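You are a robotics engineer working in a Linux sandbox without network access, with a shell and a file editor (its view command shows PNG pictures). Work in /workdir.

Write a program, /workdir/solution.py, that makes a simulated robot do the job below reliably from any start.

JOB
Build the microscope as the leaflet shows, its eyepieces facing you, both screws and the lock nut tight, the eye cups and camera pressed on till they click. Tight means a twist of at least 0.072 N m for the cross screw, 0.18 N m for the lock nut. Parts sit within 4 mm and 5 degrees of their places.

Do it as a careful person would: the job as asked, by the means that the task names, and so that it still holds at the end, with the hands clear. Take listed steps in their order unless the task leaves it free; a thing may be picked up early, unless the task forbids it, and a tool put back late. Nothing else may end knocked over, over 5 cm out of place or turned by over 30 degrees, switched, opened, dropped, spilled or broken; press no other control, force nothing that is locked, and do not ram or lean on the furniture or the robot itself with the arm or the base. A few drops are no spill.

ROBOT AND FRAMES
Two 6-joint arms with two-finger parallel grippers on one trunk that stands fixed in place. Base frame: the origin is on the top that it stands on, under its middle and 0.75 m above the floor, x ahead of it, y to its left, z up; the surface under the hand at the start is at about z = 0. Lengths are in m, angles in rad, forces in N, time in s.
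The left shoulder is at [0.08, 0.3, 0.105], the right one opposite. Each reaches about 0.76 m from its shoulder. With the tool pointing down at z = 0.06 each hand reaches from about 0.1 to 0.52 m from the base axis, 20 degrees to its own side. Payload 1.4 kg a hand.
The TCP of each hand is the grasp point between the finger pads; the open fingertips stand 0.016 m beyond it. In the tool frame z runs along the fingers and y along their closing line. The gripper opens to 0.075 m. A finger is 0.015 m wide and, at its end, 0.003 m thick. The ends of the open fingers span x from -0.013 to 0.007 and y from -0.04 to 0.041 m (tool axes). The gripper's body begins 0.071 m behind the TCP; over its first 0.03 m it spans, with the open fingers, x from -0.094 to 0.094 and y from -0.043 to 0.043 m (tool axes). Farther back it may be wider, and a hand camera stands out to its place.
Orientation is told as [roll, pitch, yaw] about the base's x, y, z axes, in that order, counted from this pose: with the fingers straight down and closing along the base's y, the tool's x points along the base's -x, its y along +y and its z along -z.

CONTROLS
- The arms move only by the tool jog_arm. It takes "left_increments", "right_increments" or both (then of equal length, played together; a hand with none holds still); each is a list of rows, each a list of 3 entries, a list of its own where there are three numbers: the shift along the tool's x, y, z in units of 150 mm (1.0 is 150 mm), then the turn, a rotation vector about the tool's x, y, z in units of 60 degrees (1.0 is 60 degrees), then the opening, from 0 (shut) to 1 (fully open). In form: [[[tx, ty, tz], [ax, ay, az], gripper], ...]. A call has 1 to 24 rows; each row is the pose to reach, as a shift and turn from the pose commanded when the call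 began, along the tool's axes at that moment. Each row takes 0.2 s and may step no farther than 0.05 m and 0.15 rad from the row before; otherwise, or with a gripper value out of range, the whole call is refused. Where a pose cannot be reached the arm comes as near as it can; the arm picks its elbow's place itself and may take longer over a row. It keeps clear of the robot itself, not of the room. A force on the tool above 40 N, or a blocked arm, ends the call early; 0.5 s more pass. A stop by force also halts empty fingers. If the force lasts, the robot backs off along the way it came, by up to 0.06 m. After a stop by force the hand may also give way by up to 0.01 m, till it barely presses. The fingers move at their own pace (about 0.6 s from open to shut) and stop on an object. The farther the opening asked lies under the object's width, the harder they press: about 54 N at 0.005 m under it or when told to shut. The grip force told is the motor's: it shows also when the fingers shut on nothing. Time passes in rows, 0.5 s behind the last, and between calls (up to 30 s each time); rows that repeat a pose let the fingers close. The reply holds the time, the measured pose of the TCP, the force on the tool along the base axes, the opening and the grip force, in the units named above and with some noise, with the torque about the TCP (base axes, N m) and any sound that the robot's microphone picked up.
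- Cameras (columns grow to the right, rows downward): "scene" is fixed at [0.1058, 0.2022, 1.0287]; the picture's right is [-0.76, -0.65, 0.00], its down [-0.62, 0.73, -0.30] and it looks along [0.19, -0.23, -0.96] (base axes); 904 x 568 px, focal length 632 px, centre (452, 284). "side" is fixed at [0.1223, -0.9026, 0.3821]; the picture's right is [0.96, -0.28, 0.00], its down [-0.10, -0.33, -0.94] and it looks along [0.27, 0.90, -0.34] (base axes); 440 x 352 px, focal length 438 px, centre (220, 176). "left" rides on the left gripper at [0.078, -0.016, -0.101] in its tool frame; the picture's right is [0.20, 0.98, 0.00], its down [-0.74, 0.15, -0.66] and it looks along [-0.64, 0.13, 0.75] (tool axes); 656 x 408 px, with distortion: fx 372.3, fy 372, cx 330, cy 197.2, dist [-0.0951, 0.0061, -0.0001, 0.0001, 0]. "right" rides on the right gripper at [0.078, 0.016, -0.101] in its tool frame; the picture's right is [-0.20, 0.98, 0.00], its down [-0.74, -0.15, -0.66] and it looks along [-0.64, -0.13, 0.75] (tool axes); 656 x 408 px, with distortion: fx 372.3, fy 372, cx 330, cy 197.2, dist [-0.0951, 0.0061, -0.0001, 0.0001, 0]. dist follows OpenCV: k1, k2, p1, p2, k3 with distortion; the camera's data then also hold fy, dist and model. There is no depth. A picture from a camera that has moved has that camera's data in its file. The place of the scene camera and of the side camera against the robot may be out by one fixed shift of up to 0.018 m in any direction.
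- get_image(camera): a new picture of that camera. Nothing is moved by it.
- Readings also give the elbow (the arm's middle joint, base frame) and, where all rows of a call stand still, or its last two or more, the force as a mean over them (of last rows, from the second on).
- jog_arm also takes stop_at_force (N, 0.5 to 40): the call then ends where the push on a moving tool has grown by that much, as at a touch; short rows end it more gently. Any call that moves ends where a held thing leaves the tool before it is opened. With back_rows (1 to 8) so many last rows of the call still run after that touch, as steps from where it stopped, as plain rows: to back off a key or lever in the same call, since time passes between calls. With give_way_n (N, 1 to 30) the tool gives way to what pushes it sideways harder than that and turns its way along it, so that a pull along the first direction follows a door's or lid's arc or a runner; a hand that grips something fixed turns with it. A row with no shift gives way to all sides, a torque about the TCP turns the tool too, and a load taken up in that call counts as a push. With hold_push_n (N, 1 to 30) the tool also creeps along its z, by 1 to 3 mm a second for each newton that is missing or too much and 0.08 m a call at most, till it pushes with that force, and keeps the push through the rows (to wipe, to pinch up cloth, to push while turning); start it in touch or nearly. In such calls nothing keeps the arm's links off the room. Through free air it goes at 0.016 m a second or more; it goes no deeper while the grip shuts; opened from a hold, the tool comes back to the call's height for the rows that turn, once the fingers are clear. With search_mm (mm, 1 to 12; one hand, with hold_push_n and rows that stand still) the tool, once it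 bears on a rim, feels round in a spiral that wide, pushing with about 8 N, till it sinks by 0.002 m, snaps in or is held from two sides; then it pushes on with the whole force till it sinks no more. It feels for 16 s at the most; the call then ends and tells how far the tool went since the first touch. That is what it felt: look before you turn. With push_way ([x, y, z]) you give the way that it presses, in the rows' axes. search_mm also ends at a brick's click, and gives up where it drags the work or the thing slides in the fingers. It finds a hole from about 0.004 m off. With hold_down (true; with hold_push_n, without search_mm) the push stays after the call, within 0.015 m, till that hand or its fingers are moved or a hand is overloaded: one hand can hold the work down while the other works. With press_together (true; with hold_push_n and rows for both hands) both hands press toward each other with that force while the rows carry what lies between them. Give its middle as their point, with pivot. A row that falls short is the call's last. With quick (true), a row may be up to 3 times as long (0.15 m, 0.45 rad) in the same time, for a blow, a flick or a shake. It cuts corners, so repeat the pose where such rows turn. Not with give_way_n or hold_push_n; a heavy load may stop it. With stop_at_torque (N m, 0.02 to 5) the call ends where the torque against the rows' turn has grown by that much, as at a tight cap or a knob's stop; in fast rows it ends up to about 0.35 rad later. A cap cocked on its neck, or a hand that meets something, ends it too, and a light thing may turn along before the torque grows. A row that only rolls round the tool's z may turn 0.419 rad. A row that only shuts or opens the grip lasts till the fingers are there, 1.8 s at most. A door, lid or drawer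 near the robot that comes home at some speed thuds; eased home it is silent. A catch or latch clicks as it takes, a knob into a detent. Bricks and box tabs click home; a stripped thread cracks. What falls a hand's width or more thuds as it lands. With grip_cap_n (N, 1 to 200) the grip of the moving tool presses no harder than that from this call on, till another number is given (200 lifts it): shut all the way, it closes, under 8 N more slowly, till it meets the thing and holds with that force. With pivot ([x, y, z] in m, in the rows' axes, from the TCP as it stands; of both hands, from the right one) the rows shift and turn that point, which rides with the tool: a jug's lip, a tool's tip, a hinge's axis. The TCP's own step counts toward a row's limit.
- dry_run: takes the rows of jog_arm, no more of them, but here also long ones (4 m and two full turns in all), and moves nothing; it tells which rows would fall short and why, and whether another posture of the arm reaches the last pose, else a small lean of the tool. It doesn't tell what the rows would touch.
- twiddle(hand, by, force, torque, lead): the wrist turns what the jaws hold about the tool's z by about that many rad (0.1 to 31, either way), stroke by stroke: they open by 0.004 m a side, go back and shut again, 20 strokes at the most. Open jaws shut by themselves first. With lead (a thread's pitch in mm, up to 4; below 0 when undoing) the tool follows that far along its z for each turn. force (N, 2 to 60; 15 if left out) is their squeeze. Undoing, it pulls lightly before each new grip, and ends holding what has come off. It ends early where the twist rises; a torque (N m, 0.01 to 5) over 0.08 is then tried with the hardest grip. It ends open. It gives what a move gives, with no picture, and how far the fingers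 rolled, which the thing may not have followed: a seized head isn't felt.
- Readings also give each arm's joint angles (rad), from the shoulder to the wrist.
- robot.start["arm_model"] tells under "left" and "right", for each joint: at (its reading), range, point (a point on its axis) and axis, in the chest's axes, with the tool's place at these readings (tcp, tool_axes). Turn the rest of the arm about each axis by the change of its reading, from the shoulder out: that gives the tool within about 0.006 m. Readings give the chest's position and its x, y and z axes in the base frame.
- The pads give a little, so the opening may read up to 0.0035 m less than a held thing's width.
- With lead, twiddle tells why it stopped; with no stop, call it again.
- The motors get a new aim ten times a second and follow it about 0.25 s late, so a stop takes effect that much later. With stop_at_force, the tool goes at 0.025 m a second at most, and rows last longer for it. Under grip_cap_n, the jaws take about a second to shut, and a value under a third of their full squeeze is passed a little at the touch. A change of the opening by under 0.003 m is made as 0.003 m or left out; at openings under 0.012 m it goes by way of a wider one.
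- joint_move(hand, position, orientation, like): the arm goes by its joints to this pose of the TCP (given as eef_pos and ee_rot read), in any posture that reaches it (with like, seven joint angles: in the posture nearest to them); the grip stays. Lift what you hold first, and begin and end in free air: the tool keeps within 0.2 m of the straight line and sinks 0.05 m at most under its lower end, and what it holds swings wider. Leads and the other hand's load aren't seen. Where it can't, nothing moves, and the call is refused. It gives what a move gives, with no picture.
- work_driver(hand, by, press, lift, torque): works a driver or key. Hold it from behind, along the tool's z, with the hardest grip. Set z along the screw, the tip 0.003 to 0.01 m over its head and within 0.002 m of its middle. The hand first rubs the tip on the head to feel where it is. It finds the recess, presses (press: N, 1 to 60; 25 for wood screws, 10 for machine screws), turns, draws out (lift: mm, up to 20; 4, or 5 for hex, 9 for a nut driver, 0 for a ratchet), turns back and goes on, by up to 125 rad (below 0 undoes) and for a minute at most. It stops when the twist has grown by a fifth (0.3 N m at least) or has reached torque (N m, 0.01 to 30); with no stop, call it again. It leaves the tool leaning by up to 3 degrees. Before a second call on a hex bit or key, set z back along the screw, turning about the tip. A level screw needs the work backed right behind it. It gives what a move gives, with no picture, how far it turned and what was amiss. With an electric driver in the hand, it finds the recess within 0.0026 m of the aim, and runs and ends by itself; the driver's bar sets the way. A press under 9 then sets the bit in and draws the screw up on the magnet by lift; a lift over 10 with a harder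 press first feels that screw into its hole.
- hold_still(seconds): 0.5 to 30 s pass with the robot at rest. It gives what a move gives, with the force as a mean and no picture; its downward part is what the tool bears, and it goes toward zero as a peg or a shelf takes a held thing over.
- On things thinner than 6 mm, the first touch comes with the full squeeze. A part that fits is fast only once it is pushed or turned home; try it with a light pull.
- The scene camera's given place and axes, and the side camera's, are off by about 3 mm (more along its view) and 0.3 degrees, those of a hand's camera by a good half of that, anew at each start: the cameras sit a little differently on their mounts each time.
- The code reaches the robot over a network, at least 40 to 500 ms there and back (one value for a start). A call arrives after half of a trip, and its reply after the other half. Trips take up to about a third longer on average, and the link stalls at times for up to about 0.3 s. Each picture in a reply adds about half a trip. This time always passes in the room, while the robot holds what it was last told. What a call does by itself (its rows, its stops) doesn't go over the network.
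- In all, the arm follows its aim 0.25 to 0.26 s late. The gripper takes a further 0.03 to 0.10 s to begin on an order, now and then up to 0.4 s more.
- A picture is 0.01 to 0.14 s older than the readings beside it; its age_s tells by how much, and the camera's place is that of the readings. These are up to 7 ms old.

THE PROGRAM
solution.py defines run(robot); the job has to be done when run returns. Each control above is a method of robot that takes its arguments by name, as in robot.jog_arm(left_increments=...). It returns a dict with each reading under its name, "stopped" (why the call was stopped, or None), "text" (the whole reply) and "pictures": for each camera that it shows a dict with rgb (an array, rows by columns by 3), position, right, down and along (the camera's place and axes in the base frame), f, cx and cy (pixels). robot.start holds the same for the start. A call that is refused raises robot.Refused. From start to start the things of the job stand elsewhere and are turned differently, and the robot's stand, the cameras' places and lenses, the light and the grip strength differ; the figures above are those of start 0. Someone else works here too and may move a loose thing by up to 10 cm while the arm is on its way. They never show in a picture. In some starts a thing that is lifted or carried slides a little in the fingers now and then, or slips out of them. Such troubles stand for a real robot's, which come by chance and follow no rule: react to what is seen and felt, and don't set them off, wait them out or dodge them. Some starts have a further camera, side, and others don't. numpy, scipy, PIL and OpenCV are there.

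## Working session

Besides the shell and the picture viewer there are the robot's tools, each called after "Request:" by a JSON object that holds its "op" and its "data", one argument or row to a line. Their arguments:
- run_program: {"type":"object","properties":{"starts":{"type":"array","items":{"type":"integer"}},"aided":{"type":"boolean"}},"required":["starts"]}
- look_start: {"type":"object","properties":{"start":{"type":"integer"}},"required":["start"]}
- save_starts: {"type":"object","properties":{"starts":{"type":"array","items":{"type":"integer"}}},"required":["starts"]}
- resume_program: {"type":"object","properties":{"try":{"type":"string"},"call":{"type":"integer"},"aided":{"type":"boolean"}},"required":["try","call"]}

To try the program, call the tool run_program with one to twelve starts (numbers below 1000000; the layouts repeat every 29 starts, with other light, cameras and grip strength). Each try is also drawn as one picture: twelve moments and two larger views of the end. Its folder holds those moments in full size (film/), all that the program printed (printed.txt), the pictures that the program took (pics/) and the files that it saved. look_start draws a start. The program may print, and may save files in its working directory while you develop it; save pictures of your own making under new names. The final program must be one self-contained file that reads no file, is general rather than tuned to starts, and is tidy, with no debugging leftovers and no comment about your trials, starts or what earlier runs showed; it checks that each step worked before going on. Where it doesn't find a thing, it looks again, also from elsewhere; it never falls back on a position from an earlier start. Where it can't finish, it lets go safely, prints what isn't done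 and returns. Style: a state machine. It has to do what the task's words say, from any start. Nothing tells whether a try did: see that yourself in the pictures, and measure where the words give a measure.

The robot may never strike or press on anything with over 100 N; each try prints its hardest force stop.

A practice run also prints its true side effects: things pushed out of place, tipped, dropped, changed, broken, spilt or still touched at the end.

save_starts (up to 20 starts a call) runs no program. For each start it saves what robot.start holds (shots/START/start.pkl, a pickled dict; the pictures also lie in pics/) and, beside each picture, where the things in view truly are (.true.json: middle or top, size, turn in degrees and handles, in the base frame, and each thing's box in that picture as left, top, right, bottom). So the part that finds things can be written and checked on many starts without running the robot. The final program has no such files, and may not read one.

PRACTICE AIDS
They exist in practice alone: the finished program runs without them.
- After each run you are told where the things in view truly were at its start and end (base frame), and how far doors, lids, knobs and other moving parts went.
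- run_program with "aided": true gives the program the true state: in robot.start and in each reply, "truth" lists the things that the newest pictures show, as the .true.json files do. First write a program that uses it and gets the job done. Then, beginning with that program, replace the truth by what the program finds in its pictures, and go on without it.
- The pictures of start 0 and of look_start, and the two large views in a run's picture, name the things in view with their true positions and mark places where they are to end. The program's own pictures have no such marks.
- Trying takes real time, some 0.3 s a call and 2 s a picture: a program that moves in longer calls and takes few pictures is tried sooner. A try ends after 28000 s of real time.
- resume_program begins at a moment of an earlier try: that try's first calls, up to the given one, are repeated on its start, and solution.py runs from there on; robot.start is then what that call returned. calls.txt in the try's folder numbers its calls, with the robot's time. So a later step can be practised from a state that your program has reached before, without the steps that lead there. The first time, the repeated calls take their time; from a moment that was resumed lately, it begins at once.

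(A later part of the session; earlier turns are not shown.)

```bash
cd /workdir && ls && wc -l src/*.py
```

```text
__pycache__
b0.pkl
b1.pkl
ba_14_0.pkl
ba_14_5.pkl
build.py
cu
dev.py
devlib.py
dims.json
dv.py
e1.py
e12.py
e13.py
e14.py
exp1.py
exp10.py
exp11.py
exp2.py
exp3.py
exp9.py
f1.py
f2.py
f3.py
f4.py
f5.py
final.py
fitdev.py
fixes.py
lg.sh
mv.py
oa.txt
ob.txt
off
ov.py
pdev.py
pics
r16.sh
rs.sh
runs
shots
solution.py
src
start0
sub.py
t1.py
t10.py
t11.py
t12.py
t13.py
t14.py
t15.py
t16.py
t17.py
t18.py
t19.py
t2.py
t20.py
t21.py
t22.py
t23.py
t24.py
t25.py
t26.py
t27.py
t28.py
t29.py
t3.py
t30.py
t31.py
t32.py
t33.py
t34.py
t35.py
t36.py
t37.py
t38.py
t39.py
t4.py
t40.py
t41.py
t42.py
t43.py
t44.py
t45.py
t46.py
t47.py
t48.py
t49.py
t5.py
t50.py
t51.py
t52.py
t53.py
t54.py
t55.py
t56.py
t57.py
t58.py
t59.py
t6.py
t60.py
t61.py
t62.py
t63.py
t64.py
t65.py
t66.py
t67.py
t7.py
t8.py
t9.py
tab.py
tr.sh
v
views.pkl
vis.py
vt.py
   129 src/a_geom.py
   187 src/b_shape.py
   195 src/c_parts.py
   216 src/d_picture.py
   127 src/e_kin.py
   184 src/f_belief.py
   263 src/g_world.py
   243 src/h_find.py
   138 src/h_space.py
   356 src/i_plan.py
   161 src/j_arm.py
   292 src/k_hands.py
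   239 src/l_fit.py
   144 src/m_turn.py
    86 src/n_base.py
   247 src/o_job.py
  3207 total
```

```bash
cd /workdir && cat src/o_job.py src/j_arm.py
```

```text
from n_base import *
# ---------------------------------------------------------------------------------------------
# The job, as a state machine. Each state is a method that gives the next one.

SHADING_STEP = next(step for step in STEPS if step.kind is LAMP)


class Job:
    MOST_TROUBLES, MOST_ERRANDS, MOST_TRIES = 12, 25, 4

    def __init__(self, robot):
        self.robot, self.hands = robot, Hands(robot)
        self.world = self.hands.world
        self.built, self.tries, self.undone = {"base": self.world.base}, collections.Counter(), []
        self.errand = self.trouble = None
        self.troubles = self.errands = 0
        self.state = self.survey

    @property
    def step(self):
        return next((step for step in STEPS if step.name not in self.built), None)

    @property
    def carrier(self):
        return self.built[self.step.carrier]

    @property
    def parts(self):
        """The things that may serve for the step in hand."""
        return [thing for thing in self.world.things if thing.kind is self.step.kind and thing not in self.built.values()]

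    @property
    def fitted(self):
        """The part that has been put in its place but not yet accepted."""
        return next((thing for thing in self.parts if thing.known and thing.parent is self.carrier), None)

    @property
    def askew(self):
        """The first step whose part may have spun out of line."""
        for step in STEPS:
            thing = self.built.get(step.name)
            if step.spins and thing and self.tries["straightening", step.name] < self.MOST_TRIES:
                if abs(step.offset(thing)[5]) + math.sqrt(thing.doubt(thing.parent)[5, 5]) > 3 * DEG:
                    return step
        return None

    def run(self):
        while self.state:
            try:
                self.state = self.state()
            except (Trouble, self.robot.Refused) as trouble:
                note("TROUBLE", trouble)
                self.trouble, self.troubles = trouble, self.troubles + getattr(trouble, "weight", 1)
                self.state = self.recover if self.troubles < self.MOST_TROUBLES else self.give_up
            checkpoint(self)

    def survey(self):
        self.hands.survey()
        return self.plan

    def plan(self):
        world, step = self.world, self.step
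        self.need([world.base])
        if step is FACING_STEP and not self.fitted and world.askance() and self.errands < self.MOST_ERRANDS:
            return self.face
        if self.askew:
            return self.straighten
        if step is None:
            return self.finish
        if self.fitted:
            return self.check
        return self.stage if step.kind in (COLUMN, LONG, BARREL) else self.fetch

    def stage(self):
        """Before the microscope grows, brings in the parts that would be out of reach in their turn."""
        for thing in self.world.movable():
            if thing not in self.parts and self.tries["staging", thing] < self.MOST_TRIES and not stays_in_reach(self.world, thing):
                self.errand = rescue(self.world, thing)
                self.tries["staging", thing] += 1 if self.errand else self.MOST_TRIES
                note("errand staging", thing.kind.name, self.errand and (self.errand.thing.kind.name, desc(self.errand.pick), desc(self.errand.goal), self.errand.goal.T[:2, 3]))
                if self.errand:
                    return self.take
        return self.fetch

    def fetch(self):
        self.need(self.parts)
        errand = self.step.thread and self.errands < 4 and Turning(self.hands, self.step, self.carrier, self.parts[0]).clearing()
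        return self.start(errand or Fetching(self.world, self.step, self.carrier).errand(self.errands < 3))

    def need(self, things):
        if not any(thing.known for thing in things):
            self.hands.find(things[:1], things[0].T[:2, 3])
            if not things[0].known:
                raise Stuck("no %s is found" % things[0].kind.name)

    def start(self, errand):
        self.errand, self.errands = errand, self.errands + 1
        if errand is None or self.errands > self.MOST_ERRANDS:
            raise Stuck("there is no way to get at the %s" % self.step.name)
        note("errand", self.step.name, errand.thing.kind.name, errand.fits, desc(errand.pick), desc(errand.goal), errand.goal.T[:2, 3])
        return self.take

    def face(self):
        """Turns the base to face the robot, once the parts round it are cleared away."""
        facing = Facing(self.hands, self.built["column"])
        errand = facing.clearing()
        if errand:
            return self.start(errand)
        self.errands += 1
        facing.stroke()
        if not self.world.askance():
            self.errands = self.troubles = 0
        return self.plan

    def take(self):
        self.hands.pick(self.errand.thing, self.errand.pick)
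        return self.fit if self.errand.fits else self.set_down

    def set_down(self):
        self.hands.put(self.errand.goal)
        return self.plan

    def fit(self):
        fitting = Fitting(self.hands, self.step, self.carrier, self.errand.goal)
        fitting.insert()
        fitting.let_go()
        self.trouble = None
        return self.check

    def check(self):
        """Looks whether the part sits in its place. One that doesn't is taken off and fitted anew."""
        step, thing = self.step, self.fitted
        self.hands.examine(thing, step)
        if self.askew:
            return self.straighten
        if not step.is_home(thing):
            thing.loosen(loosely(thing.shape, 1 * MM, np.array([2, 2, 0.1])))
            self.hands.examine(thing, step, 2)
        if not step.is_home(thing):
            thing.rise = (self.carrier.T @ step.seat)[:3, 2] * (max(step.depth - step.offset(thing)[2], 0) + HOVER)
            thing.attach(None)
            raise Trouble("the %s is not home" % step.name)
        if step.clicks and not self.world.clicked:
            return self.press
        return self.turn if step.thread else self.accept

    def press(self):
        step, thing = self.step, self.fitted
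        self.tries["pressing", step.name] += 1
        if self.tries["pressing", step.name] > self.MOST_TRIES:
            self.undone.append("the click of the " + step.name)
            return self.accept
        Pressing(self.hands, step, thing).run()
        thing.loosen(spread(0.7 * MM, 0.1))
        return self.check

    def turn(self):
        Turning(self.hands, self.step, self.carrier, self.fitted).run(self.trouble is not None)
        return self.accept

    def accept(self):
        step, thing = self.step, self.fitted
        step.seat_in_belief(thing)
        self.built[step.name], self.trouble, self.troubles, self.errands = thing, None, 0, 0
        self.world.refused.clear()
        self.tries.clear()
        for other in self.built.values() if self.step is SHADING_STEP else ():
            other.loosen(other.spin())
        return self.plan

    def straighten(self):
        step = self.askew
        thing = self.built[step.name]
        self.tries["straightening", step.name] += 1
        self.hands.examine(thing, step, 1)
        stance = abs(step.offset(thing)[5]) > 2 * DEG and turning_stance(self.world, thing, -step.offset(thing)[5])
        note("straighten", step.name, step.offset(thing), stance and desc(stance))
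        if stance:
            self.hands.seize(thing, stance)
            fitting = Fitting(self.hands, step, self.built[step.carrier], stance)
            fitting.straighten()
            fitting.let_go()
            self.hands.examine(thing, step, 1)
            step.seat_in_belief(thing)
        return self.plan

    def recover(self):
        if isinstance(self.trouble, Lost):
            self.seek(self.trouble.thing)
        elif isinstance(self.trouble, Stuck):
            self.world.refused.clear()
            self.doubt_parts()
            self.hands.look_round()
        self.empty_hands()
        return self.plan

    def doubt_parts(self):
        """Looks from near by whether the parts for the step in hand lie where they are believed to."""
        for thing in self.parts if self.step else ():
            if thing.known and thing.loose:
                view = self.hands.inspect(apply(thing.T, thing.shape.centre), lambda ray: 2 * ray[2], "right" if thing.T[1, 3] < 0.08 else "left")
                if not self.hands.vouches(view, thing):
                    self.world.doubt_in(thing)

    def seek(self, thing):
        if thing not in self.built.values() or len(self.built) == 1:
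            over_seat = thing.parent and thing in self.parts and norm((inv(self.carrier.T @ self.step.seat) @ thing.T)[:2, 3]) < 0.02
            self.hands.forget(thing)
            if not (over_seat and self.hands.finds_in_seat(thing, self.step, self.carrier)):
                self.hands.find([thing], thing.T[:2, 3])

    def empty_hands(self):
        """Puts a held part back where it came from; a built one is let go where it is."""
        for arm in self.hands.arms.values():
            step = next((step for step in STEPS if arm.held and self.built.get(step.name) is arm.held), None)
            if step:
                arm.held.attach(self.built[step.carrier])
                arm.grip(min(arm.tool.width + 7 * MM, FULL))
            elif arm.held:
                self.hands.put_away(arm, self.errand.pick)

    def give_up(self):
        for action in (self.empty_hands, self.hands.lower_and_open, self.hands.park_both):
            with contextlib.suppress(Trouble, self.robot.Refused):
                action()
        print("Stopped because %s." % self.trouble)
        return self.report

    def finish(self):
        self.hands.park_both()
        return self.report

    def report(self):
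        for step in STEPS:
            if step.name not in self.built:
                self.undone.append("the " + step.name)
            elif step.spins and abs(step.offset(self.built[step.name])[5]) > 5 * DEG:
                self.undone.append("the heading of the " + step.name)
        print("Not done: %s." % ", ".join(self.undone) if self.undone else "The microscope is built.")


def run(robot):
    Job(robot).run()


def checkpoint(job):
    pass
from i_plan import *
# ---------------------------------------------------------------------------------------------
# Moving an arm. Goals are true poses of the tool; what is sent is in terms of its readings.

FULL = 75 * MM


class Trouble(Exception):
    """Something has not gone as planned."""

    weight = 1


class Stuck(Trouble):
    """No way to go on is found among the things as they are believed to stand."""

    weight = 4


class Lost(Trouble):
    """A thing is not where it was believed to be."""

    def __init__(self, thing):
        super().__init__("the %s is not in its place" % thing.kind.name)
        self.thing = thing


class Arm:
    def __init__(self, robot, world, hand):
        self.robot, self.world, self.hand, self.tool = robot, world, hand, world.tools[hand]
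        self.aim = self.told = told_pose(robot.start, hand)
        self.opening, self.cap, self.reply, self.holding = FULL, 200, robot.start, 0.0
        self.lead, self.camera_offsets, self.grasp = np.zeros(6), [], None
        self.read_picture(robot.start["pictures"][hand])

    def read_picture(self, data):
        """A picture's camera data are a newer reading of the pose, with a small fixed offset."""
        T = camera_pose(data) @ inv(MOUNT[self.hand])
        self.camera_offsets.append(T[:3, 3] - told_pose(self.reply, self.hand)[:3, 3])
        self.told = pose(-np.median(self.camera_offsets, 0)) @ T
        self.tool.read(self.told)

    @property
    def held(self):
        return next((thing for thing in self.world.known() if thing.parent is self.tool), None)

    @property
    def force(self):
        return np.array(self.reply[self.hand + "_wrist_force"])

    def play(self, goals, **options):
        """Sends poses as rows, and tells whether all of them were played."""
        poses = [self.aim]
        for T in goals:
            x = twist(inv(poses[-1]) @ T)
            n = int(max(norm(x[:3]) / 0.045, norm(x[3:]) / 0.14)) + 1
            poses += [poses[-1] @ nudge(x * (i + 1) / n) for i in range(n)]
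        for k in range(1, len(poses), 20):
            steps = [twist(inv(self.aim) @ T) for T in poses[k:k + 20]]
            rows = [[(x[:3] / 0.15).tolist(), (x[3:] / (60 * DEG)).tolist(), self.opening / FULL] for x in steps]
            self.reply = self.robot.jog_arm(**{self.hand + "_increments": rows}, **options)
            azimuths = np.array([wrist_azimuth(self.hand, T) for T in poses[k:k + 20]])
            swings = [a for a in azimuths[-1] - azimuths if abs(a) > 0.6 * DEG]
            self.aim, self.told = poses[k:k + 20][-1], told_pose(self.reply, self.hand)
            self.tool.read(self.told, swings[-1] if swings else 0.0)
            self.tool.width = self.reply[self.hand + "_gripper_width"]
            self.world.listen(self.reply)
            if self.held and self.tool.width < self.holding - 4 * MM:
                self.aim = self.told
                raise Lost(self.held)
            if self.reply["stopped"] or "out of reach" in self.reply["text"] or "would meet" in self.reply["text"]:
                self.aim = self.told
                return False
        return True

    def joints_for(self, T):
        q = self.tool.joints_for(T)
        if joint_room(q) < -0.03:
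            raise Trouble("the %s arm does not reach" % self.hand)
        return q

    def command(self, T, push=None):
        """The pose to ask for so that the tool truly comes to T, and there pushes with the fingertips if it is to."""
        q = self.joints_for(T)
        X = forward(self.hand, q if push is None else np.clip(q + self.tool.leading(q, FINGERTIP, push), JOINT_LOW, JOINT_HIGH))
        return pose(X[:3, 3] + self.lead[:3], rotation(self.lead[3:]) @ X[:3, :3])

    def glide(self, goals, pace=0.01, **options):
        """Goes along straight lines through the goals, by pace metres a row."""
        poses = []
        for start, T in zip([self.tool.T] + goals, goals):
            x = twist(inv(start) @ T)
            n = int(max(norm(x[:3]) / pace, norm(x[3:]) / min(10 * pace, 0.12))) + 1
            poses += [self.command(between(start, T, (k + 1) / n)) for k in range(n)]
        return self.play(poses, **options)

    def settle(self, T, tolerance, point=(0, 0, 0), axis=UP):
        """Creeps to T till a point of the tool is within tolerance of its place there, and less nearly along an axis.

        Small shifts come out more exactly than turns do, so the tool is turned only where it has to be.
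        Where something holds it up, it doesn't push on."""
        tries = []
        for _ in range(8):
            q, place = self.joints_for(T), apply(self.told, point)
            X = forward(self.hand, q)
            error, turn = apply(X, point) - place, rotvec(X[:3, :3] @ self.told[:3, :3].T)
            turn = 0.8 * turn * (norm(turn) > 0.5 * DEG + 5 * tolerance)
            if norm(error - 0.5 * axis * (axis @ error)) < tolerance and not turn.any() or norm(self.aim[:3, 3] - X[:3, 3]) > 0.025:
                break
            tries.append((norm(error), self.aim))
            if len(tries) > 2 and 1 * MM < tries[-1][0] > 0.6 * tries[-3][0]:
                note("   held up", error * 1000)
                self.play([tries[-3][1]])
                break
            swing = wrist_azimuth(self.hand, pose(error) @ self.told) - self.tool.q[0]
            q[0] += (self.tool.slack + math.copysign(Tool.PLAY, swing)) * (abs(swing) > 0.04 * DEG)
            self.play([pose(apply(forward(self.hand, q), point) - place) @ about(place, nudge(np.r_[0, 0, 0, turn])) @ self.aim])
        self.keep_aim(T)

    def keep_aim(self, T):
        """Takes the present command as the one that brings the tool to T."""
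        X = forward(self.hand, self.joints_for(T))
        self.lead = np.r_[self.aim[:3, 3] - X[:3, 3], rotvec(self.aim[:3, :3] @ X[:3, :3].T)]

    def travel(self, q, opening=None, floor=0.0):
        """Goes to these joint readings on a path that is clear of everything."""
        held = self.held
        space = Space(self.world, self.hand, [(t.shape, t.T) for t in self.world.known() if t is not held], floor=floor)
        if held:
            path = space.path(self.tool.q, q, self.tool.width, apply(held.local, held.kind.skin))
        else:
            self.opening = self.opening if opening is None else opening
            path = space.path(self.tool.q, q, max(self.opening, self.tool.width))
        if path is None:
            self.world.refused.append((self.hand, q))
            raise Trouble("the %s arm finds no free path" % self.hand)
        poses, start = [], inverse(self.hand, self.aim)
        for a, b in zip([self.tool.q if start is None else start] + path, path):
            poses += joint_rows(self.hand, a, b)
        self.lead = np.zeros(6)
        if not self.play(poses) and np.abs(self.tool.q - q).max() > 0.06:
            self.world.refused.append((self.hand, q))
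            raise Trouble("the %s arm was stopped on its way" % self.hand)
        self.aim = between(self.aim, self.told, 0.25)

    def grip(self, opening, cap=None, then=(), **options):
        """Opens or shuts the fingers, then goes on through some poses. Gives the width."""
        self.opening = opening
        if cap is not None and cap != self.cap:
            self.cap = options["grip_cap_n"] = cap
        self.play([self.aim, *then], **options)
        return self.tool.width


def joint_rows(hand, a, b):
    """Tool poses along a line of joint angles, with a gentle start and end."""
    frames = [forward(hand, a + (b - a) * s) for s in np.linspace(0, 1, 13)]
    steps = np.array([twist(inv(A) @ B) for A, B in zip(frames, frames[1:])])
    rows = 12 * max(np.linalg.norm(steps[:, :3], axis=1).max() / 0.04, np.linalg.norm(steps[:, 3:], axis=1).max() / 0.125)
    speeds = np.r_[0.25, 0.6, np.ones(max(math.ceil(rows - 1.7), 0)), 0.55, 0.22, 0.08] if rows > 0.35 else np.ones(1)
    return [forward(hand, a + (b - a) * s) for s in np.cumsum(speeds) / speeds.sum()]
```

```bash
cd /workdir && cat src/k_hands.py src/h_space.py
```

```text
from j_arm import *
# ---------------------------------------------------------------------------------------------
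# Looking, picking and putting.

POSTURES = [rz(heading * DEG) @ ry(-lean * DEG) @ DOWN @ rz(roll * DEG)
            for heading in range(0, 360, 20) for lean in (0, 15, 30, 45) for roll in (0, 45, -45, 90, -90, 135, -135, 180)
            if lean or not roll]
LOOKOUTS = np.array([(0.5, 0.3), (0.2, 0.3), (0.18, 0.1), (0.45, 0.1), (0.47, -0.12), (0.17, -0.1), (0.18, -0.29), (0.48, -0.3)])


class Hands:
    def __init__(self, robot):
        self.robot, self.world = robot, World(robot.start)
        self.arms = {hand: Arm(robot, self.world, hand) for hand in HANDS}

    def look(self, camera, steady=None):
        reply = self.robot.get_image(camera=camera)
        data = reply["pictures"][camera]
        self.world.listen(reply)
        if camera in self.arms:
            self.arms[camera].read_picture(data)
        view = self.world.follow(self.world.view(data, camera), steady)
        for thing in self.world.built():
            if thing.spins and view.lacks(thing):
                self.world.seek(view, thing, [thing.local @ rz(a * DEG) for a in (-6, 6, -14, 14, -24, 24, -36, 36)], thing.spin())
        return view

    def look_at_load(self, arm, steady=False):
        """Looks at the held thing, which may have slid or swung between the pads."""
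        thing, spot = arm.held, arm.grasp.spot
        view, size = self.look(arm.hand, thing if steady else None), min(thing.shape.radius, 0.035)
        if view.quality.get(thing, 1.0) < (SEEN if steady else 0.55) and thing.kind is not SCREW:
            down, A = -arm.tool.T[2, :3] * (1, 0, 1), adjoint(inv(thing.local) @ pose(spot))
            poses = [pose(down * drop * size) @ about(spot, ry(angle * DEG)) @ thing.local
                     for drop in (0, 0.25, 0.5) for angle in (0, -12, 12, -24, 24)]
            self.world.seek(view, thing, poses, A @ spread(np.array([0.12 * size, 0.5 * MM, 0.12 * size]), np.array([3, 5, 3])) @ A.T)
        return view

    def park(self, hand):
        arm = self.arms[hand]
        if np.abs(arm.tool.q - PARK[hand]).max() > 0.1:
            arm.travel(PARK[hand], FULL, self.world.unknown_height())

    def park_both(self):
        for hand in sorted(HANDS, key=lambda hand: -norm(self.arms[hand].tool.q - PARK[hand])):
            self.park(hand)

    def use(self, hand):
        self.park(OTHER[hand])
        return self.arms[hand]

    def viewpoint(self, hand, point, distances, wish, floor=0.0):
        """Joints at which the hand's camera looks at a point. wish gives a cost for the line of sight."""
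        tool, options = self.world.tools[hand], []
        space = Space(self.world, hand, [(t.shape, t.T) for t in self.world.known()], True, floor)
        ray = MOUNT[hand][:3, :3] @ unit(np.array([0, -0.18, 1]))
        for k, distance in enumerate(distances):
            for R in POSTURES:
                T = pose(point) @ R @ pose(-MOUNT[hand][:3, 3] - ray * distance)
                q = tool.rough_joints(T) if T[2, 3] > floor + 0.03 else None
                if joint_room(q) > 0.1 and not self.world.refuses(hand, q):
                    options.append((wish(R[:3, :3] @ ray) + 0.15 * norm(q - tool.q) + 0.2 * k, len(options), q))
        return next((q for _, _, q in sorted(options)[:150] if min(space.gaps(q, FULL)) > 0.02), None)

    def inspect(self, point, wish, hand="right", distances=(0.17, 0.21, 0.26)):
        """Looks at a point from near by with a hand's camera."""
        q = self.viewpoint(hand, point, distances, wish)
        if q is not None:
            self.use(hand).travel(q, FULL)
        return self.look(hand)

    def search(self, camera, fallen=False):
        search = Search(self.world, self.look(camera))
        search.run(fallen)
        return search.strangers

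    def search_at(self, point, distance, slant=(0, 0), fallen=False):
        """Searches round a point of the table with a hand's camera. Gives the places of what it can't name."""
        floor, sight = self.world.unknown_height(), unit(np.r_[slant, -1.0])
        for hand in HANDS if point[1] < 0.08 else HANDS[::-1]:
            q = self.viewpoint(hand, np.r_[point[:2], 0], distance + np.arange(4) * 0.05, lambda ray: angle_between(ray, sight), floor)
            if q is not None:
                self.use(hand).travel(q, FULL, floor)
                return self.search(hand, fallen)
        return []

    def survey(self):
        """Looks over the whole table."""
        for camera in ("scene", *HANDS):
            search = Search(self.world, self.world.follow(self.world.view(self.robot.start["pictures"][camera], camera)))
            search.run()
        for hand, arm in self.arms.items():
            arm.play(joint_rows(hand, arm.tool.q, arm.tool.q - (0, 0.4, 0, 0, 0, 0)))
            self.park(hand)
        self.search("scene")
        self.find([self.world.base], np.array([0.35, -0.3]))
        self.look_round()

    def look_round(self):
        for point in self.lookouts():
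            self.search_at(point, 0.3)
        self.find(self.world.things[:-3], self.world.base.T[:2, 3])

    def lookouts(self):
        base = self.world.base
        return np.clip(LOOKOUTS + (0, base.T[1, 3] if base.known else -0.25), -0.75, 0.6)

    def find(self, things, near):
        """Searches round a place, then wherever something unnamed lies, from new sides till the things are found."""
        for distance, slant in ((0.26, (0, 0)), (0.2, (0.5, -0.4)), (0.24, (0.3, 0.7))):
            if all(thing.known for thing in things):
                return
            strangers, seen = self.search_at(near, distance, slant, True), [near]
            if not all(thing.known for thing in things):
                self.park_both()
                strangers += self.search("scene", True) + [thing.T[:3, 3] for thing in self.world.doubtful()]
            while not all(thing.known for thing in things):
                places = [(norm(p[:2] - near) + cost, p[:2]) for group, cost in ((strangers, 0), (self.lookouts(), 0.3)) for p in group
                          if min(norm(p[:2] - other) for other in seen) > 0.07 and -0.02 < p[0] < 0.7]
                if not places:
                    break
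                seen.append(min(places, key=lambda place: place[0])[1])
                strangers += self.search_at(seen[-1], distance, slant, True)

    def forget(self, thing):
        """Takes a thing to be somewhere on the table near where it was. A hand that had it opens."""
        arm = next((arm for arm in self.arms.values() if arm.held is thing), None)
        thing.attach(None)
        self.world.doubt_in(thing)
        if arm:
            arm.tool.load = 0.0
            arm.grip(min(arm.holding + 7 * MM, FULL))

    def examine(self, thing, step, skipped=0):
        """Looks at a fitted part till it has been seen well, first from where the hand is unless that is skipped. Tells how well.

        The height of a shallow part shows only from the side."""
        middle, best = apply(thing.T, thing.shape.centre), 0.0
        hand = max(HANDS, key=lambda hand: norm(self.arms[hand].tool.q - PARK[hand]))
        for other in (thing, thing.parent):
            other.loosen(other.spin() / 4)
        wishes = (None, lambda ray: abs(ray[2] + (0.7 if step.spins else 0.3)), lambda ray: abs(ray[2] + 0.8) + abs(ray[1] - 0.4),
                  lambda ray: abs(ray[2] + 0.5) + abs(ray[1] + 0.6))
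        for k, wish in list(enumerate(wishes))[skipped:]:
            view = self.inspect(middle, wish) if wish else self.look(hand)
            if k and not view.shows(thing):
                poses = [step.seat @ shift(0, 0, z) @ rz(angle * DEG) for z in np.arange(0, step.depth + 5 * MM, 8 * MM)
                         for angle in ((0, -12, 12, -24, 24) if step.spins else (0,))]
                self.world.seek(view, thing, poses, thing.nudged())
            best = max(best, view.quality.get(thing, 0.0))
            note("result", view.quality.get(thing), view.amount.get(thing), step.offset(thing), np.sqrt(np.diag(thing.doubt(thing.parent))))
            if view.shows(thing) and (k or step.depth > 5 * MM):
                break
        if best < 0.3:
            raise Lost(thing)
        return best

    def finds_in_seat(self, thing, step, carrier):
        """Whether a part that was lost over its seat has dropped into it."""
        step.place(thing, carrier)
        with contextlib.suppress(Lost):
            if self.examine(thing, step, 1) > 0.6:
                return True
        self.forget(thing)
        return False

    def vouches(self, view, thing):
        """Whether a near view shows a thing where it is believed to be. A screw is easily mistaken, so it is checked anew."""
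        if thing.kind is SCREW and thing.loose and thing in view.quality:
            search = Search(self.world, view)
            if search.maps is not None:
                search.review(thing)
        return thing.known and view.shows(thing)

    def pick(self, thing, stance):
        arm = self.seize(thing, stance)
        arm.tool.load = thing.kind.mass
        if thing.T[2, 3] < 0.01:
            self.world.table.vacate(thing)
        arm.glide([pose(thing.rise) @ arm.tool.T], 5 * MM)

    def seize(self, thing, stance):
        """Shuts the fingers on a thing. One that the coming hand sees badly is first checked from above."""
        arm, grip, middle = self.use(stance.hand), stance.grip.T, apply(stance.T, thing.shape.centre)
        thing.relabel(min((thing.T @ turn for turn in thing.kind.turns), key=lambda T: norm(T - stance.T)))

        def goal(back):
            return pose(stance.way * back) @ thing.T @ grip

        def check_place():
            if np.linalg.norm(apply(thing.T, thing.kind.skin) - apply(stance.T, thing.kind.skin), axis=1).max() > 8 * MM:
                raise Trouble("the %s has moved" % thing.kind.name)

        def seen(checked):
            view = self.look(arm.hand, thing if checked else None)
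            found = view.quality.get(thing, 1.0) > 0.2 if checked else self.vouches(view, thing)
            check_place()
            return found

        def reach(back, tolerance):
            arm.settle(goal(back), tolerance)
            if norm((goal(back) - arm.tool.T)[:3, 3]) > tolerance + 3 * MM:
                self.world.refused.append((arm.hand, arm.joints_for(goal(0))))
                arm.glide([goal(stance.standoff)])
                raise Trouble("the hand does not come to the %s" % thing.kind.name)

        grazing = unit((goal(0) @ MOUNT[arm.hand])[:3, 3] - middle)[2] < 0.45
        for checked in (True,) if grazing else (False, True):
            if checked and not self.vouches(self.inspect(middle, lambda ray: 2 * ray[2], arm.hand), thing):
                raise Lost(thing)
            check_place()
            arm.travel(arm.joints_for(goal(stance.standoff)), stance.opening)
            if seen(checked):
                break
            if checked or not thing.known:
                raise Lost(thing)
        reach(stance.standoff, 2 * MM)
        arm.glide([goal(14 * MM)])
        seen(True)
        reach(14 * MM, 1 * MM)
        arm.glide([goal(0)], 5 * MM)
        reach(0, 0.7 * MM)
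        width = arm.grip(stance.grip.squash and stance.grip.width - stance.grip.squash, 200)
        note("grip", thing.kind.name, width, twist(inv(goal(0)) @ arm.tool.T))
        if abs(width - stance.grip.width + 1.5 * MM) > 3.5 * MM:
            arm.grip(stance.opening)
            arm.glide([goal(stance.standoff)])
            raise Lost(thing)
        self.clasp(arm, thing, stance.grip)
        return arm

    def clasp(self, arm, thing, grip):
        """Takes in that the closing fingers have centred the thing and squared it to themselves."""
        thing.attach(arm.tool)
        A = adjoint(inv(thing.local))
        thing.loosen(A @ spread(np.array([0.3, 3, 0.3]) * MM, np.array([2, 0.5, 2])) @ A.T)
        axes = np.eye(6)[[1, 3, 5]]
        arm.tool.measure(thing, axes @ twist(thing.local @ grip.T), np.diag([0.3 * MM, 0.5 * DEG, 0.5 * DEG]) ** 2, axes)
        arm.grasp, arm.holding = grip, arm.tool.width

    def release(self, arm, stance, parent):
        thing = arm.held
        thing.attach(parent)
        arm.tool.load = 0.0
        arm.grip(stance.opening)
        return thing

    def withdraw(self, arm, stance):
        T = arm.tool.T
        arm.glide([pose(stance.way * 8 * MM) @ T], 4 * MM)
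        arm.glide([pose(stance.way * stance.standoff) @ T])

    def put(self, stance):
        """Sets the held thing down on the table."""
        arm = self.arms[stance.hand]
        thing = arm.held

        def goal(height):
            return pose(UP * height) @ stance.T @ inv(thing.local)

        arm.travel(arm.joints_for(goal(HOVER)))
        self.look_at_load(arm)
        note("load", thing.kind.name, twist(thing.local @ stance.grip.T))
        arm.settle(goal(HOVER), 2 * MM)
        arm.glide([goal(4 * MM), goal(-1.5 * MM)], 4 * MM)
        note("put", thing.kind.name, twist(inv(stance.T) @ thing.T))
        miss = apply(thing.T - stance.T, thing.shape.centre)
        if miss[2] > 4 * MM or norm(miss[:2]) > 12 * MM:
            self.world.table.shun(apply(stance.T, thing.shape.centre))
            arm.glide([pose(UP * HOVER) @ arm.tool.T], 5 * MM)
            raise Trouble("the %s does not come down on the table" % thing.kind.name)
        self.release(arm, stance, None)
        thing.put(shift(*(thing.T - stance.T)[:2, 3], 0) @ stance.T, 1.5 * MM, 2 if thing.kind.folds else 0.1)
        self.withdraw(arm, stance)
        self.look(arm.hand)

    def put_away(self, arm, pick):
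        """Sets the held thing down, as it now lies in the fingers, on a free spot near where it came from."""
        planner, pick = Planner(self.world, arm.held), copy.copy(pick)
        pick.grip = arm.grasp.shifted(inv(arm.held.local))
        errand = planner.transfer([pick], planner.spots(pick.T[:3, 3]))
        if errand is None:
            raise Stuck("there is no place to put the %s down" % arm.held.kind.name)
        self.put(errand.goal)

    def lower_and_open(self):
        """The last resort: a held thing is lowered till it rests on something, and let go."""
        for arm in self.arms.values():
            if arm.held:
                drop = apply(arm.held.T, arm.held.kind.skin)[:, 2].min()
                arm.glide([shift(0, 0, -drop) @ arm.tool.T], 5 * MM, stop_at_force=10)
                self.forget(arm.held)
from h_find import *
# ---------------------------------------------------------------------------------------------
# Keeping clear of things, and paths round them.

FAR, ROOMY = 0.03, 0.014
OPEN_HAND = {hand: hand_balls(hand, 75 * MM) for hand in HANDS}
PARK = {"right": np.array([-1.2, -0.3, 1.6, 1.0, 0, 0]), "left": np.array([1.2, -0.3, 1.6, 1.0, 0, 0])}


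class Space:
    """What one arm has to keep clear of: the table up to a floor, these (shape, pose) pairs and the other arm.

    The robot keeps clear of itself in any case, so the room that it asks for may be reckoned with some lenience."""

    def __init__(self, world, hand, bodies, parked=False, floor=0.0, lenience=0.0):
        self.tool, other = world.tools[hand], world.tools[OTHER[hand]]
        self.table, self.floor, self.rng, self.lenience = world.table, floor, world.rng, lenience
        frames = other.frames(PARK[other.hand] if parked else other.q)
        self.other = np.vstack([arm_balls(frames), [*apply(frames[5], (-0.02, 0, -0.07)), 0.11]])
        self.bodies = [(shape, inv(T)) for shape, T in [*bodies, *ROBOT]]
        self.centres = np.array([apply(inv(back), shape.centre) for shape, back in self.bodies])
        self.radii = np.array([shape.radius for shape, _ in self.bodies])

    def distances(self, balls, count=None):
        """How far each ball is from the first count bodies, up to FAR."""
        P, r = balls[:, :3], balls[:, 3]
        d = np.minimum(self.table.distances(P) - r, FAR)
        middle = (P.min(0) + P.max(0)) / 2
        reach = (np.linalg.norm(P - middle, axis=1) + r).max() + FAR
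        for k in np.flatnonzero((np.linalg.norm(self.centres - middle, axis=1) < self.radii + reach)[:count]):
            shape, back = self.bodies[k]
            outside = np.maximum(np.abs(apply(back, P) - shape.centre) - (shape.high - shape.centre), 0)
            j = np.flatnonzero(np.sqrt((outside * outside).sum(1)) - r < d)
            if len(j):
                d[j] = np.minimum(d[j], shape.distance(apply(back, P[j])) - r[j])
        for *centre, radius in self.other[np.linalg.norm(self.other[:, :3] - middle, axis=1) < self.other[:, 3] + reach]:
            d = np.minimum(d, np.linalg.norm(P - centre, axis=1) - r - radius - 0.01)
        return d

    def from_feet(self, q, place):
        """The robot keeps its hand out of a zone round each arm's foot. It goes by its readings and reckons with open fingers."""
        foot = ROOT["left" if place[1] > 0 else "right"] * (1, 1, 0)
        if norm(place - foot) > 0.32:
            return FAR
        balls = moved(forward(self.tool.hand, q), OPEN_HAND[self.tool.hand])
        return (FOOT_ZONE.distance(balls[:, :3] - foot) - balls[:, 3]).min()

    def gaps(self, q, opening, load=None, T=None):
        """The clearance of the fingers with their load, that of the rest of the arm, and the height over the floor."""
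        frames = self.tool.frames(q)
        balls = hand_balls(self.tool.hand, opening)
        if load is not None:
            balls = np.vstack([np.c_[load, np.zeros(len(load))], balls])
        T = frames[5] if T is None else T
        balls = moved(T, balls)
        d, n = self.distances(balls), len(PALM[self.tool.hand])
        arm = arm_balls(frames)
        hand = moved(frames[5], PALM[self.tool.hand][-7:])
        own = np.linalg.norm(hand[:, None, :3] - arm[:8, :3], axis=2) - hand[:, 3:] - arm[:8, 3] + 0.01
        stretch = frames[0][:3, 0] @ (frames[4][:3, 3] - frames[0][:3, 3]) - 0.04
        pole = (np.hypot(arm[2:, 0], arm[2:, 1]) - arm[2:, 3]).min() - POLE.outer[0]
        robot = min(min(own.min(), pole) + 2 * self.lenience, self.from_feet(q, T[:3, 3]) + self.lenience)
        body = min(d[-n:].min(), self.distances(arm[2:], -len(ROBOT)).min(), stretch, robot)
        return d[:-n].min(), body, (balls[:, 2] - balls[:, 3]).min() - self.floor

    def retreat(self, q, opening, load):
        """Joint steps along the shortest straight way out of a tight place. The tool tilts where a joint is at its end."""
        T, gaps = forward(self.tool.hand, q), np.array(self.gaps(q, opening, load))
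        low, high, found = np.minimum(q, JOINT_LOW + 0.05), np.maximum(q, JOINT_HIGH - 0.05), []
        for way in (-T[:3, 2], unit(UP - T[:3, 2]), UP, unit(-T[:3, 2] * (1, 1, 0))) if gaps[:2].min() < ROOMY else ():
            steps = [q]
            while len(steps) < 15:
                p, X = steps[-1], pose(way * 0.012 * len(steps)) @ T
                for _ in range(3):
                    J, error = joint_motions(self.tool.hand, p), twist(inv(forward(self.tool.hand, p)) @ X)
                    scale = np.array([1, 1, 1, 0.05, 0.05, 0.05])
                    step = np.linalg.lstsq(J * scale[:, None], error * scale, rcond=None)[0]
                    J[:, (p + step < low) | (p + step > high)] = 0
                    p = p + np.linalg.lstsq(J * scale[:, None], error * scale, rcond=None)[0]
                now = np.array(self.gaps(p, opening, load))
                if (now < np.minimum(gaps - 1.5 * MM, ROOMY)).any() or np.abs(p - steps[-1]).max() > 0.15 or joint_room(p) < 0:
                    break
                steps.append(p)
                if now[:2].min() > ROOMY:
                    found.append(steps[1:])
                    break
        return min(found, key=len, default=[])

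    def path(self, start, goal, opening, load=None):
        """Joint waypoints from start to goal, or None."""
        direct = self.route(start, goal, opening, load, 0)
        if direct:
            return direct
        first, last = ([q] + self.retreat(q, opening, load) for q in (start, goal))
        middle = self.route(first[-1], last[-1], opening, load, 600)
        return middle and first[1:] + middle + last[-2::-1]

    def route(self, start, goal, opening, load, attempts):
        """Grows random trees from both ends till they meet. The room asked for grows with the distance from the ends."""
        ends = np.array([start, goal])
        tight = np.array([self.gaps(q, opening, load) for q in ends]) - 0.5 * MM

        def free(q):
            away = np.abs(ends - q).max(1, keepdims=True)
            return (self.gaps(q, opening, load) >= np.minimum(tight + 0.04 * away, ROOMY).min(0)).all()

        def joined(a, b):
            n = int(np.abs(b - a) @ (0.5, 0.5, 0.4, 0.25, 0.2, 0.13) / 0.012) + 1
            return all(free(a + (b - a) * (k + 1) / n) for k in sorted(range(n), key=lambda k: -((k + 1) & -(k + 1))))

        if joined(start, goal):
            return [goal]
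        rng, trees = self.rng, ([(start, None)], [(goal, None)])
        for attempt in range(attempts):
            side = attempt % 2
            here, there = (tree[rng.integers(len(tree))][0] for tree in (trees[side], trees[1 - side]))
            aim = here + (there - here) * rng.uniform(0, 0.7)
            aim = aim + rng.normal((0, -0.15, -0.1, -0.1, 0, 0), 0.08 + attempt / 400)
            aim, tips = np.clip(aim, JOINT_LOW + 0.08, JOINT_HIGH - 0.08), []
            for tree in (trees[side], trees[1 - side]):
                node = min(tree, key=lambda node: norm(node[0] - aim))
                if not joined(node[0], aim):
                    break
                tips.append((aim, node))
                tree.append(tips[-1])
            if len(tips) == 2:
                first, second = (chain(tip) for tip in tips[::1 - 2 * side])
                points = first[::-1] + second[1:]
                kept = [0]
                while kept[-1] < len(points) - 1:
                    i = kept[-1]
                    kept.append(next(j for j in range(len(points) - 1, i, -1) if j == i + 1 or joined(points[i], points[j])))
                return [points[i] for i in kept[1:]]
        return None


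def chain(node):
    return [node[0]] + (chain(node[1]) if node[1] else [])
```

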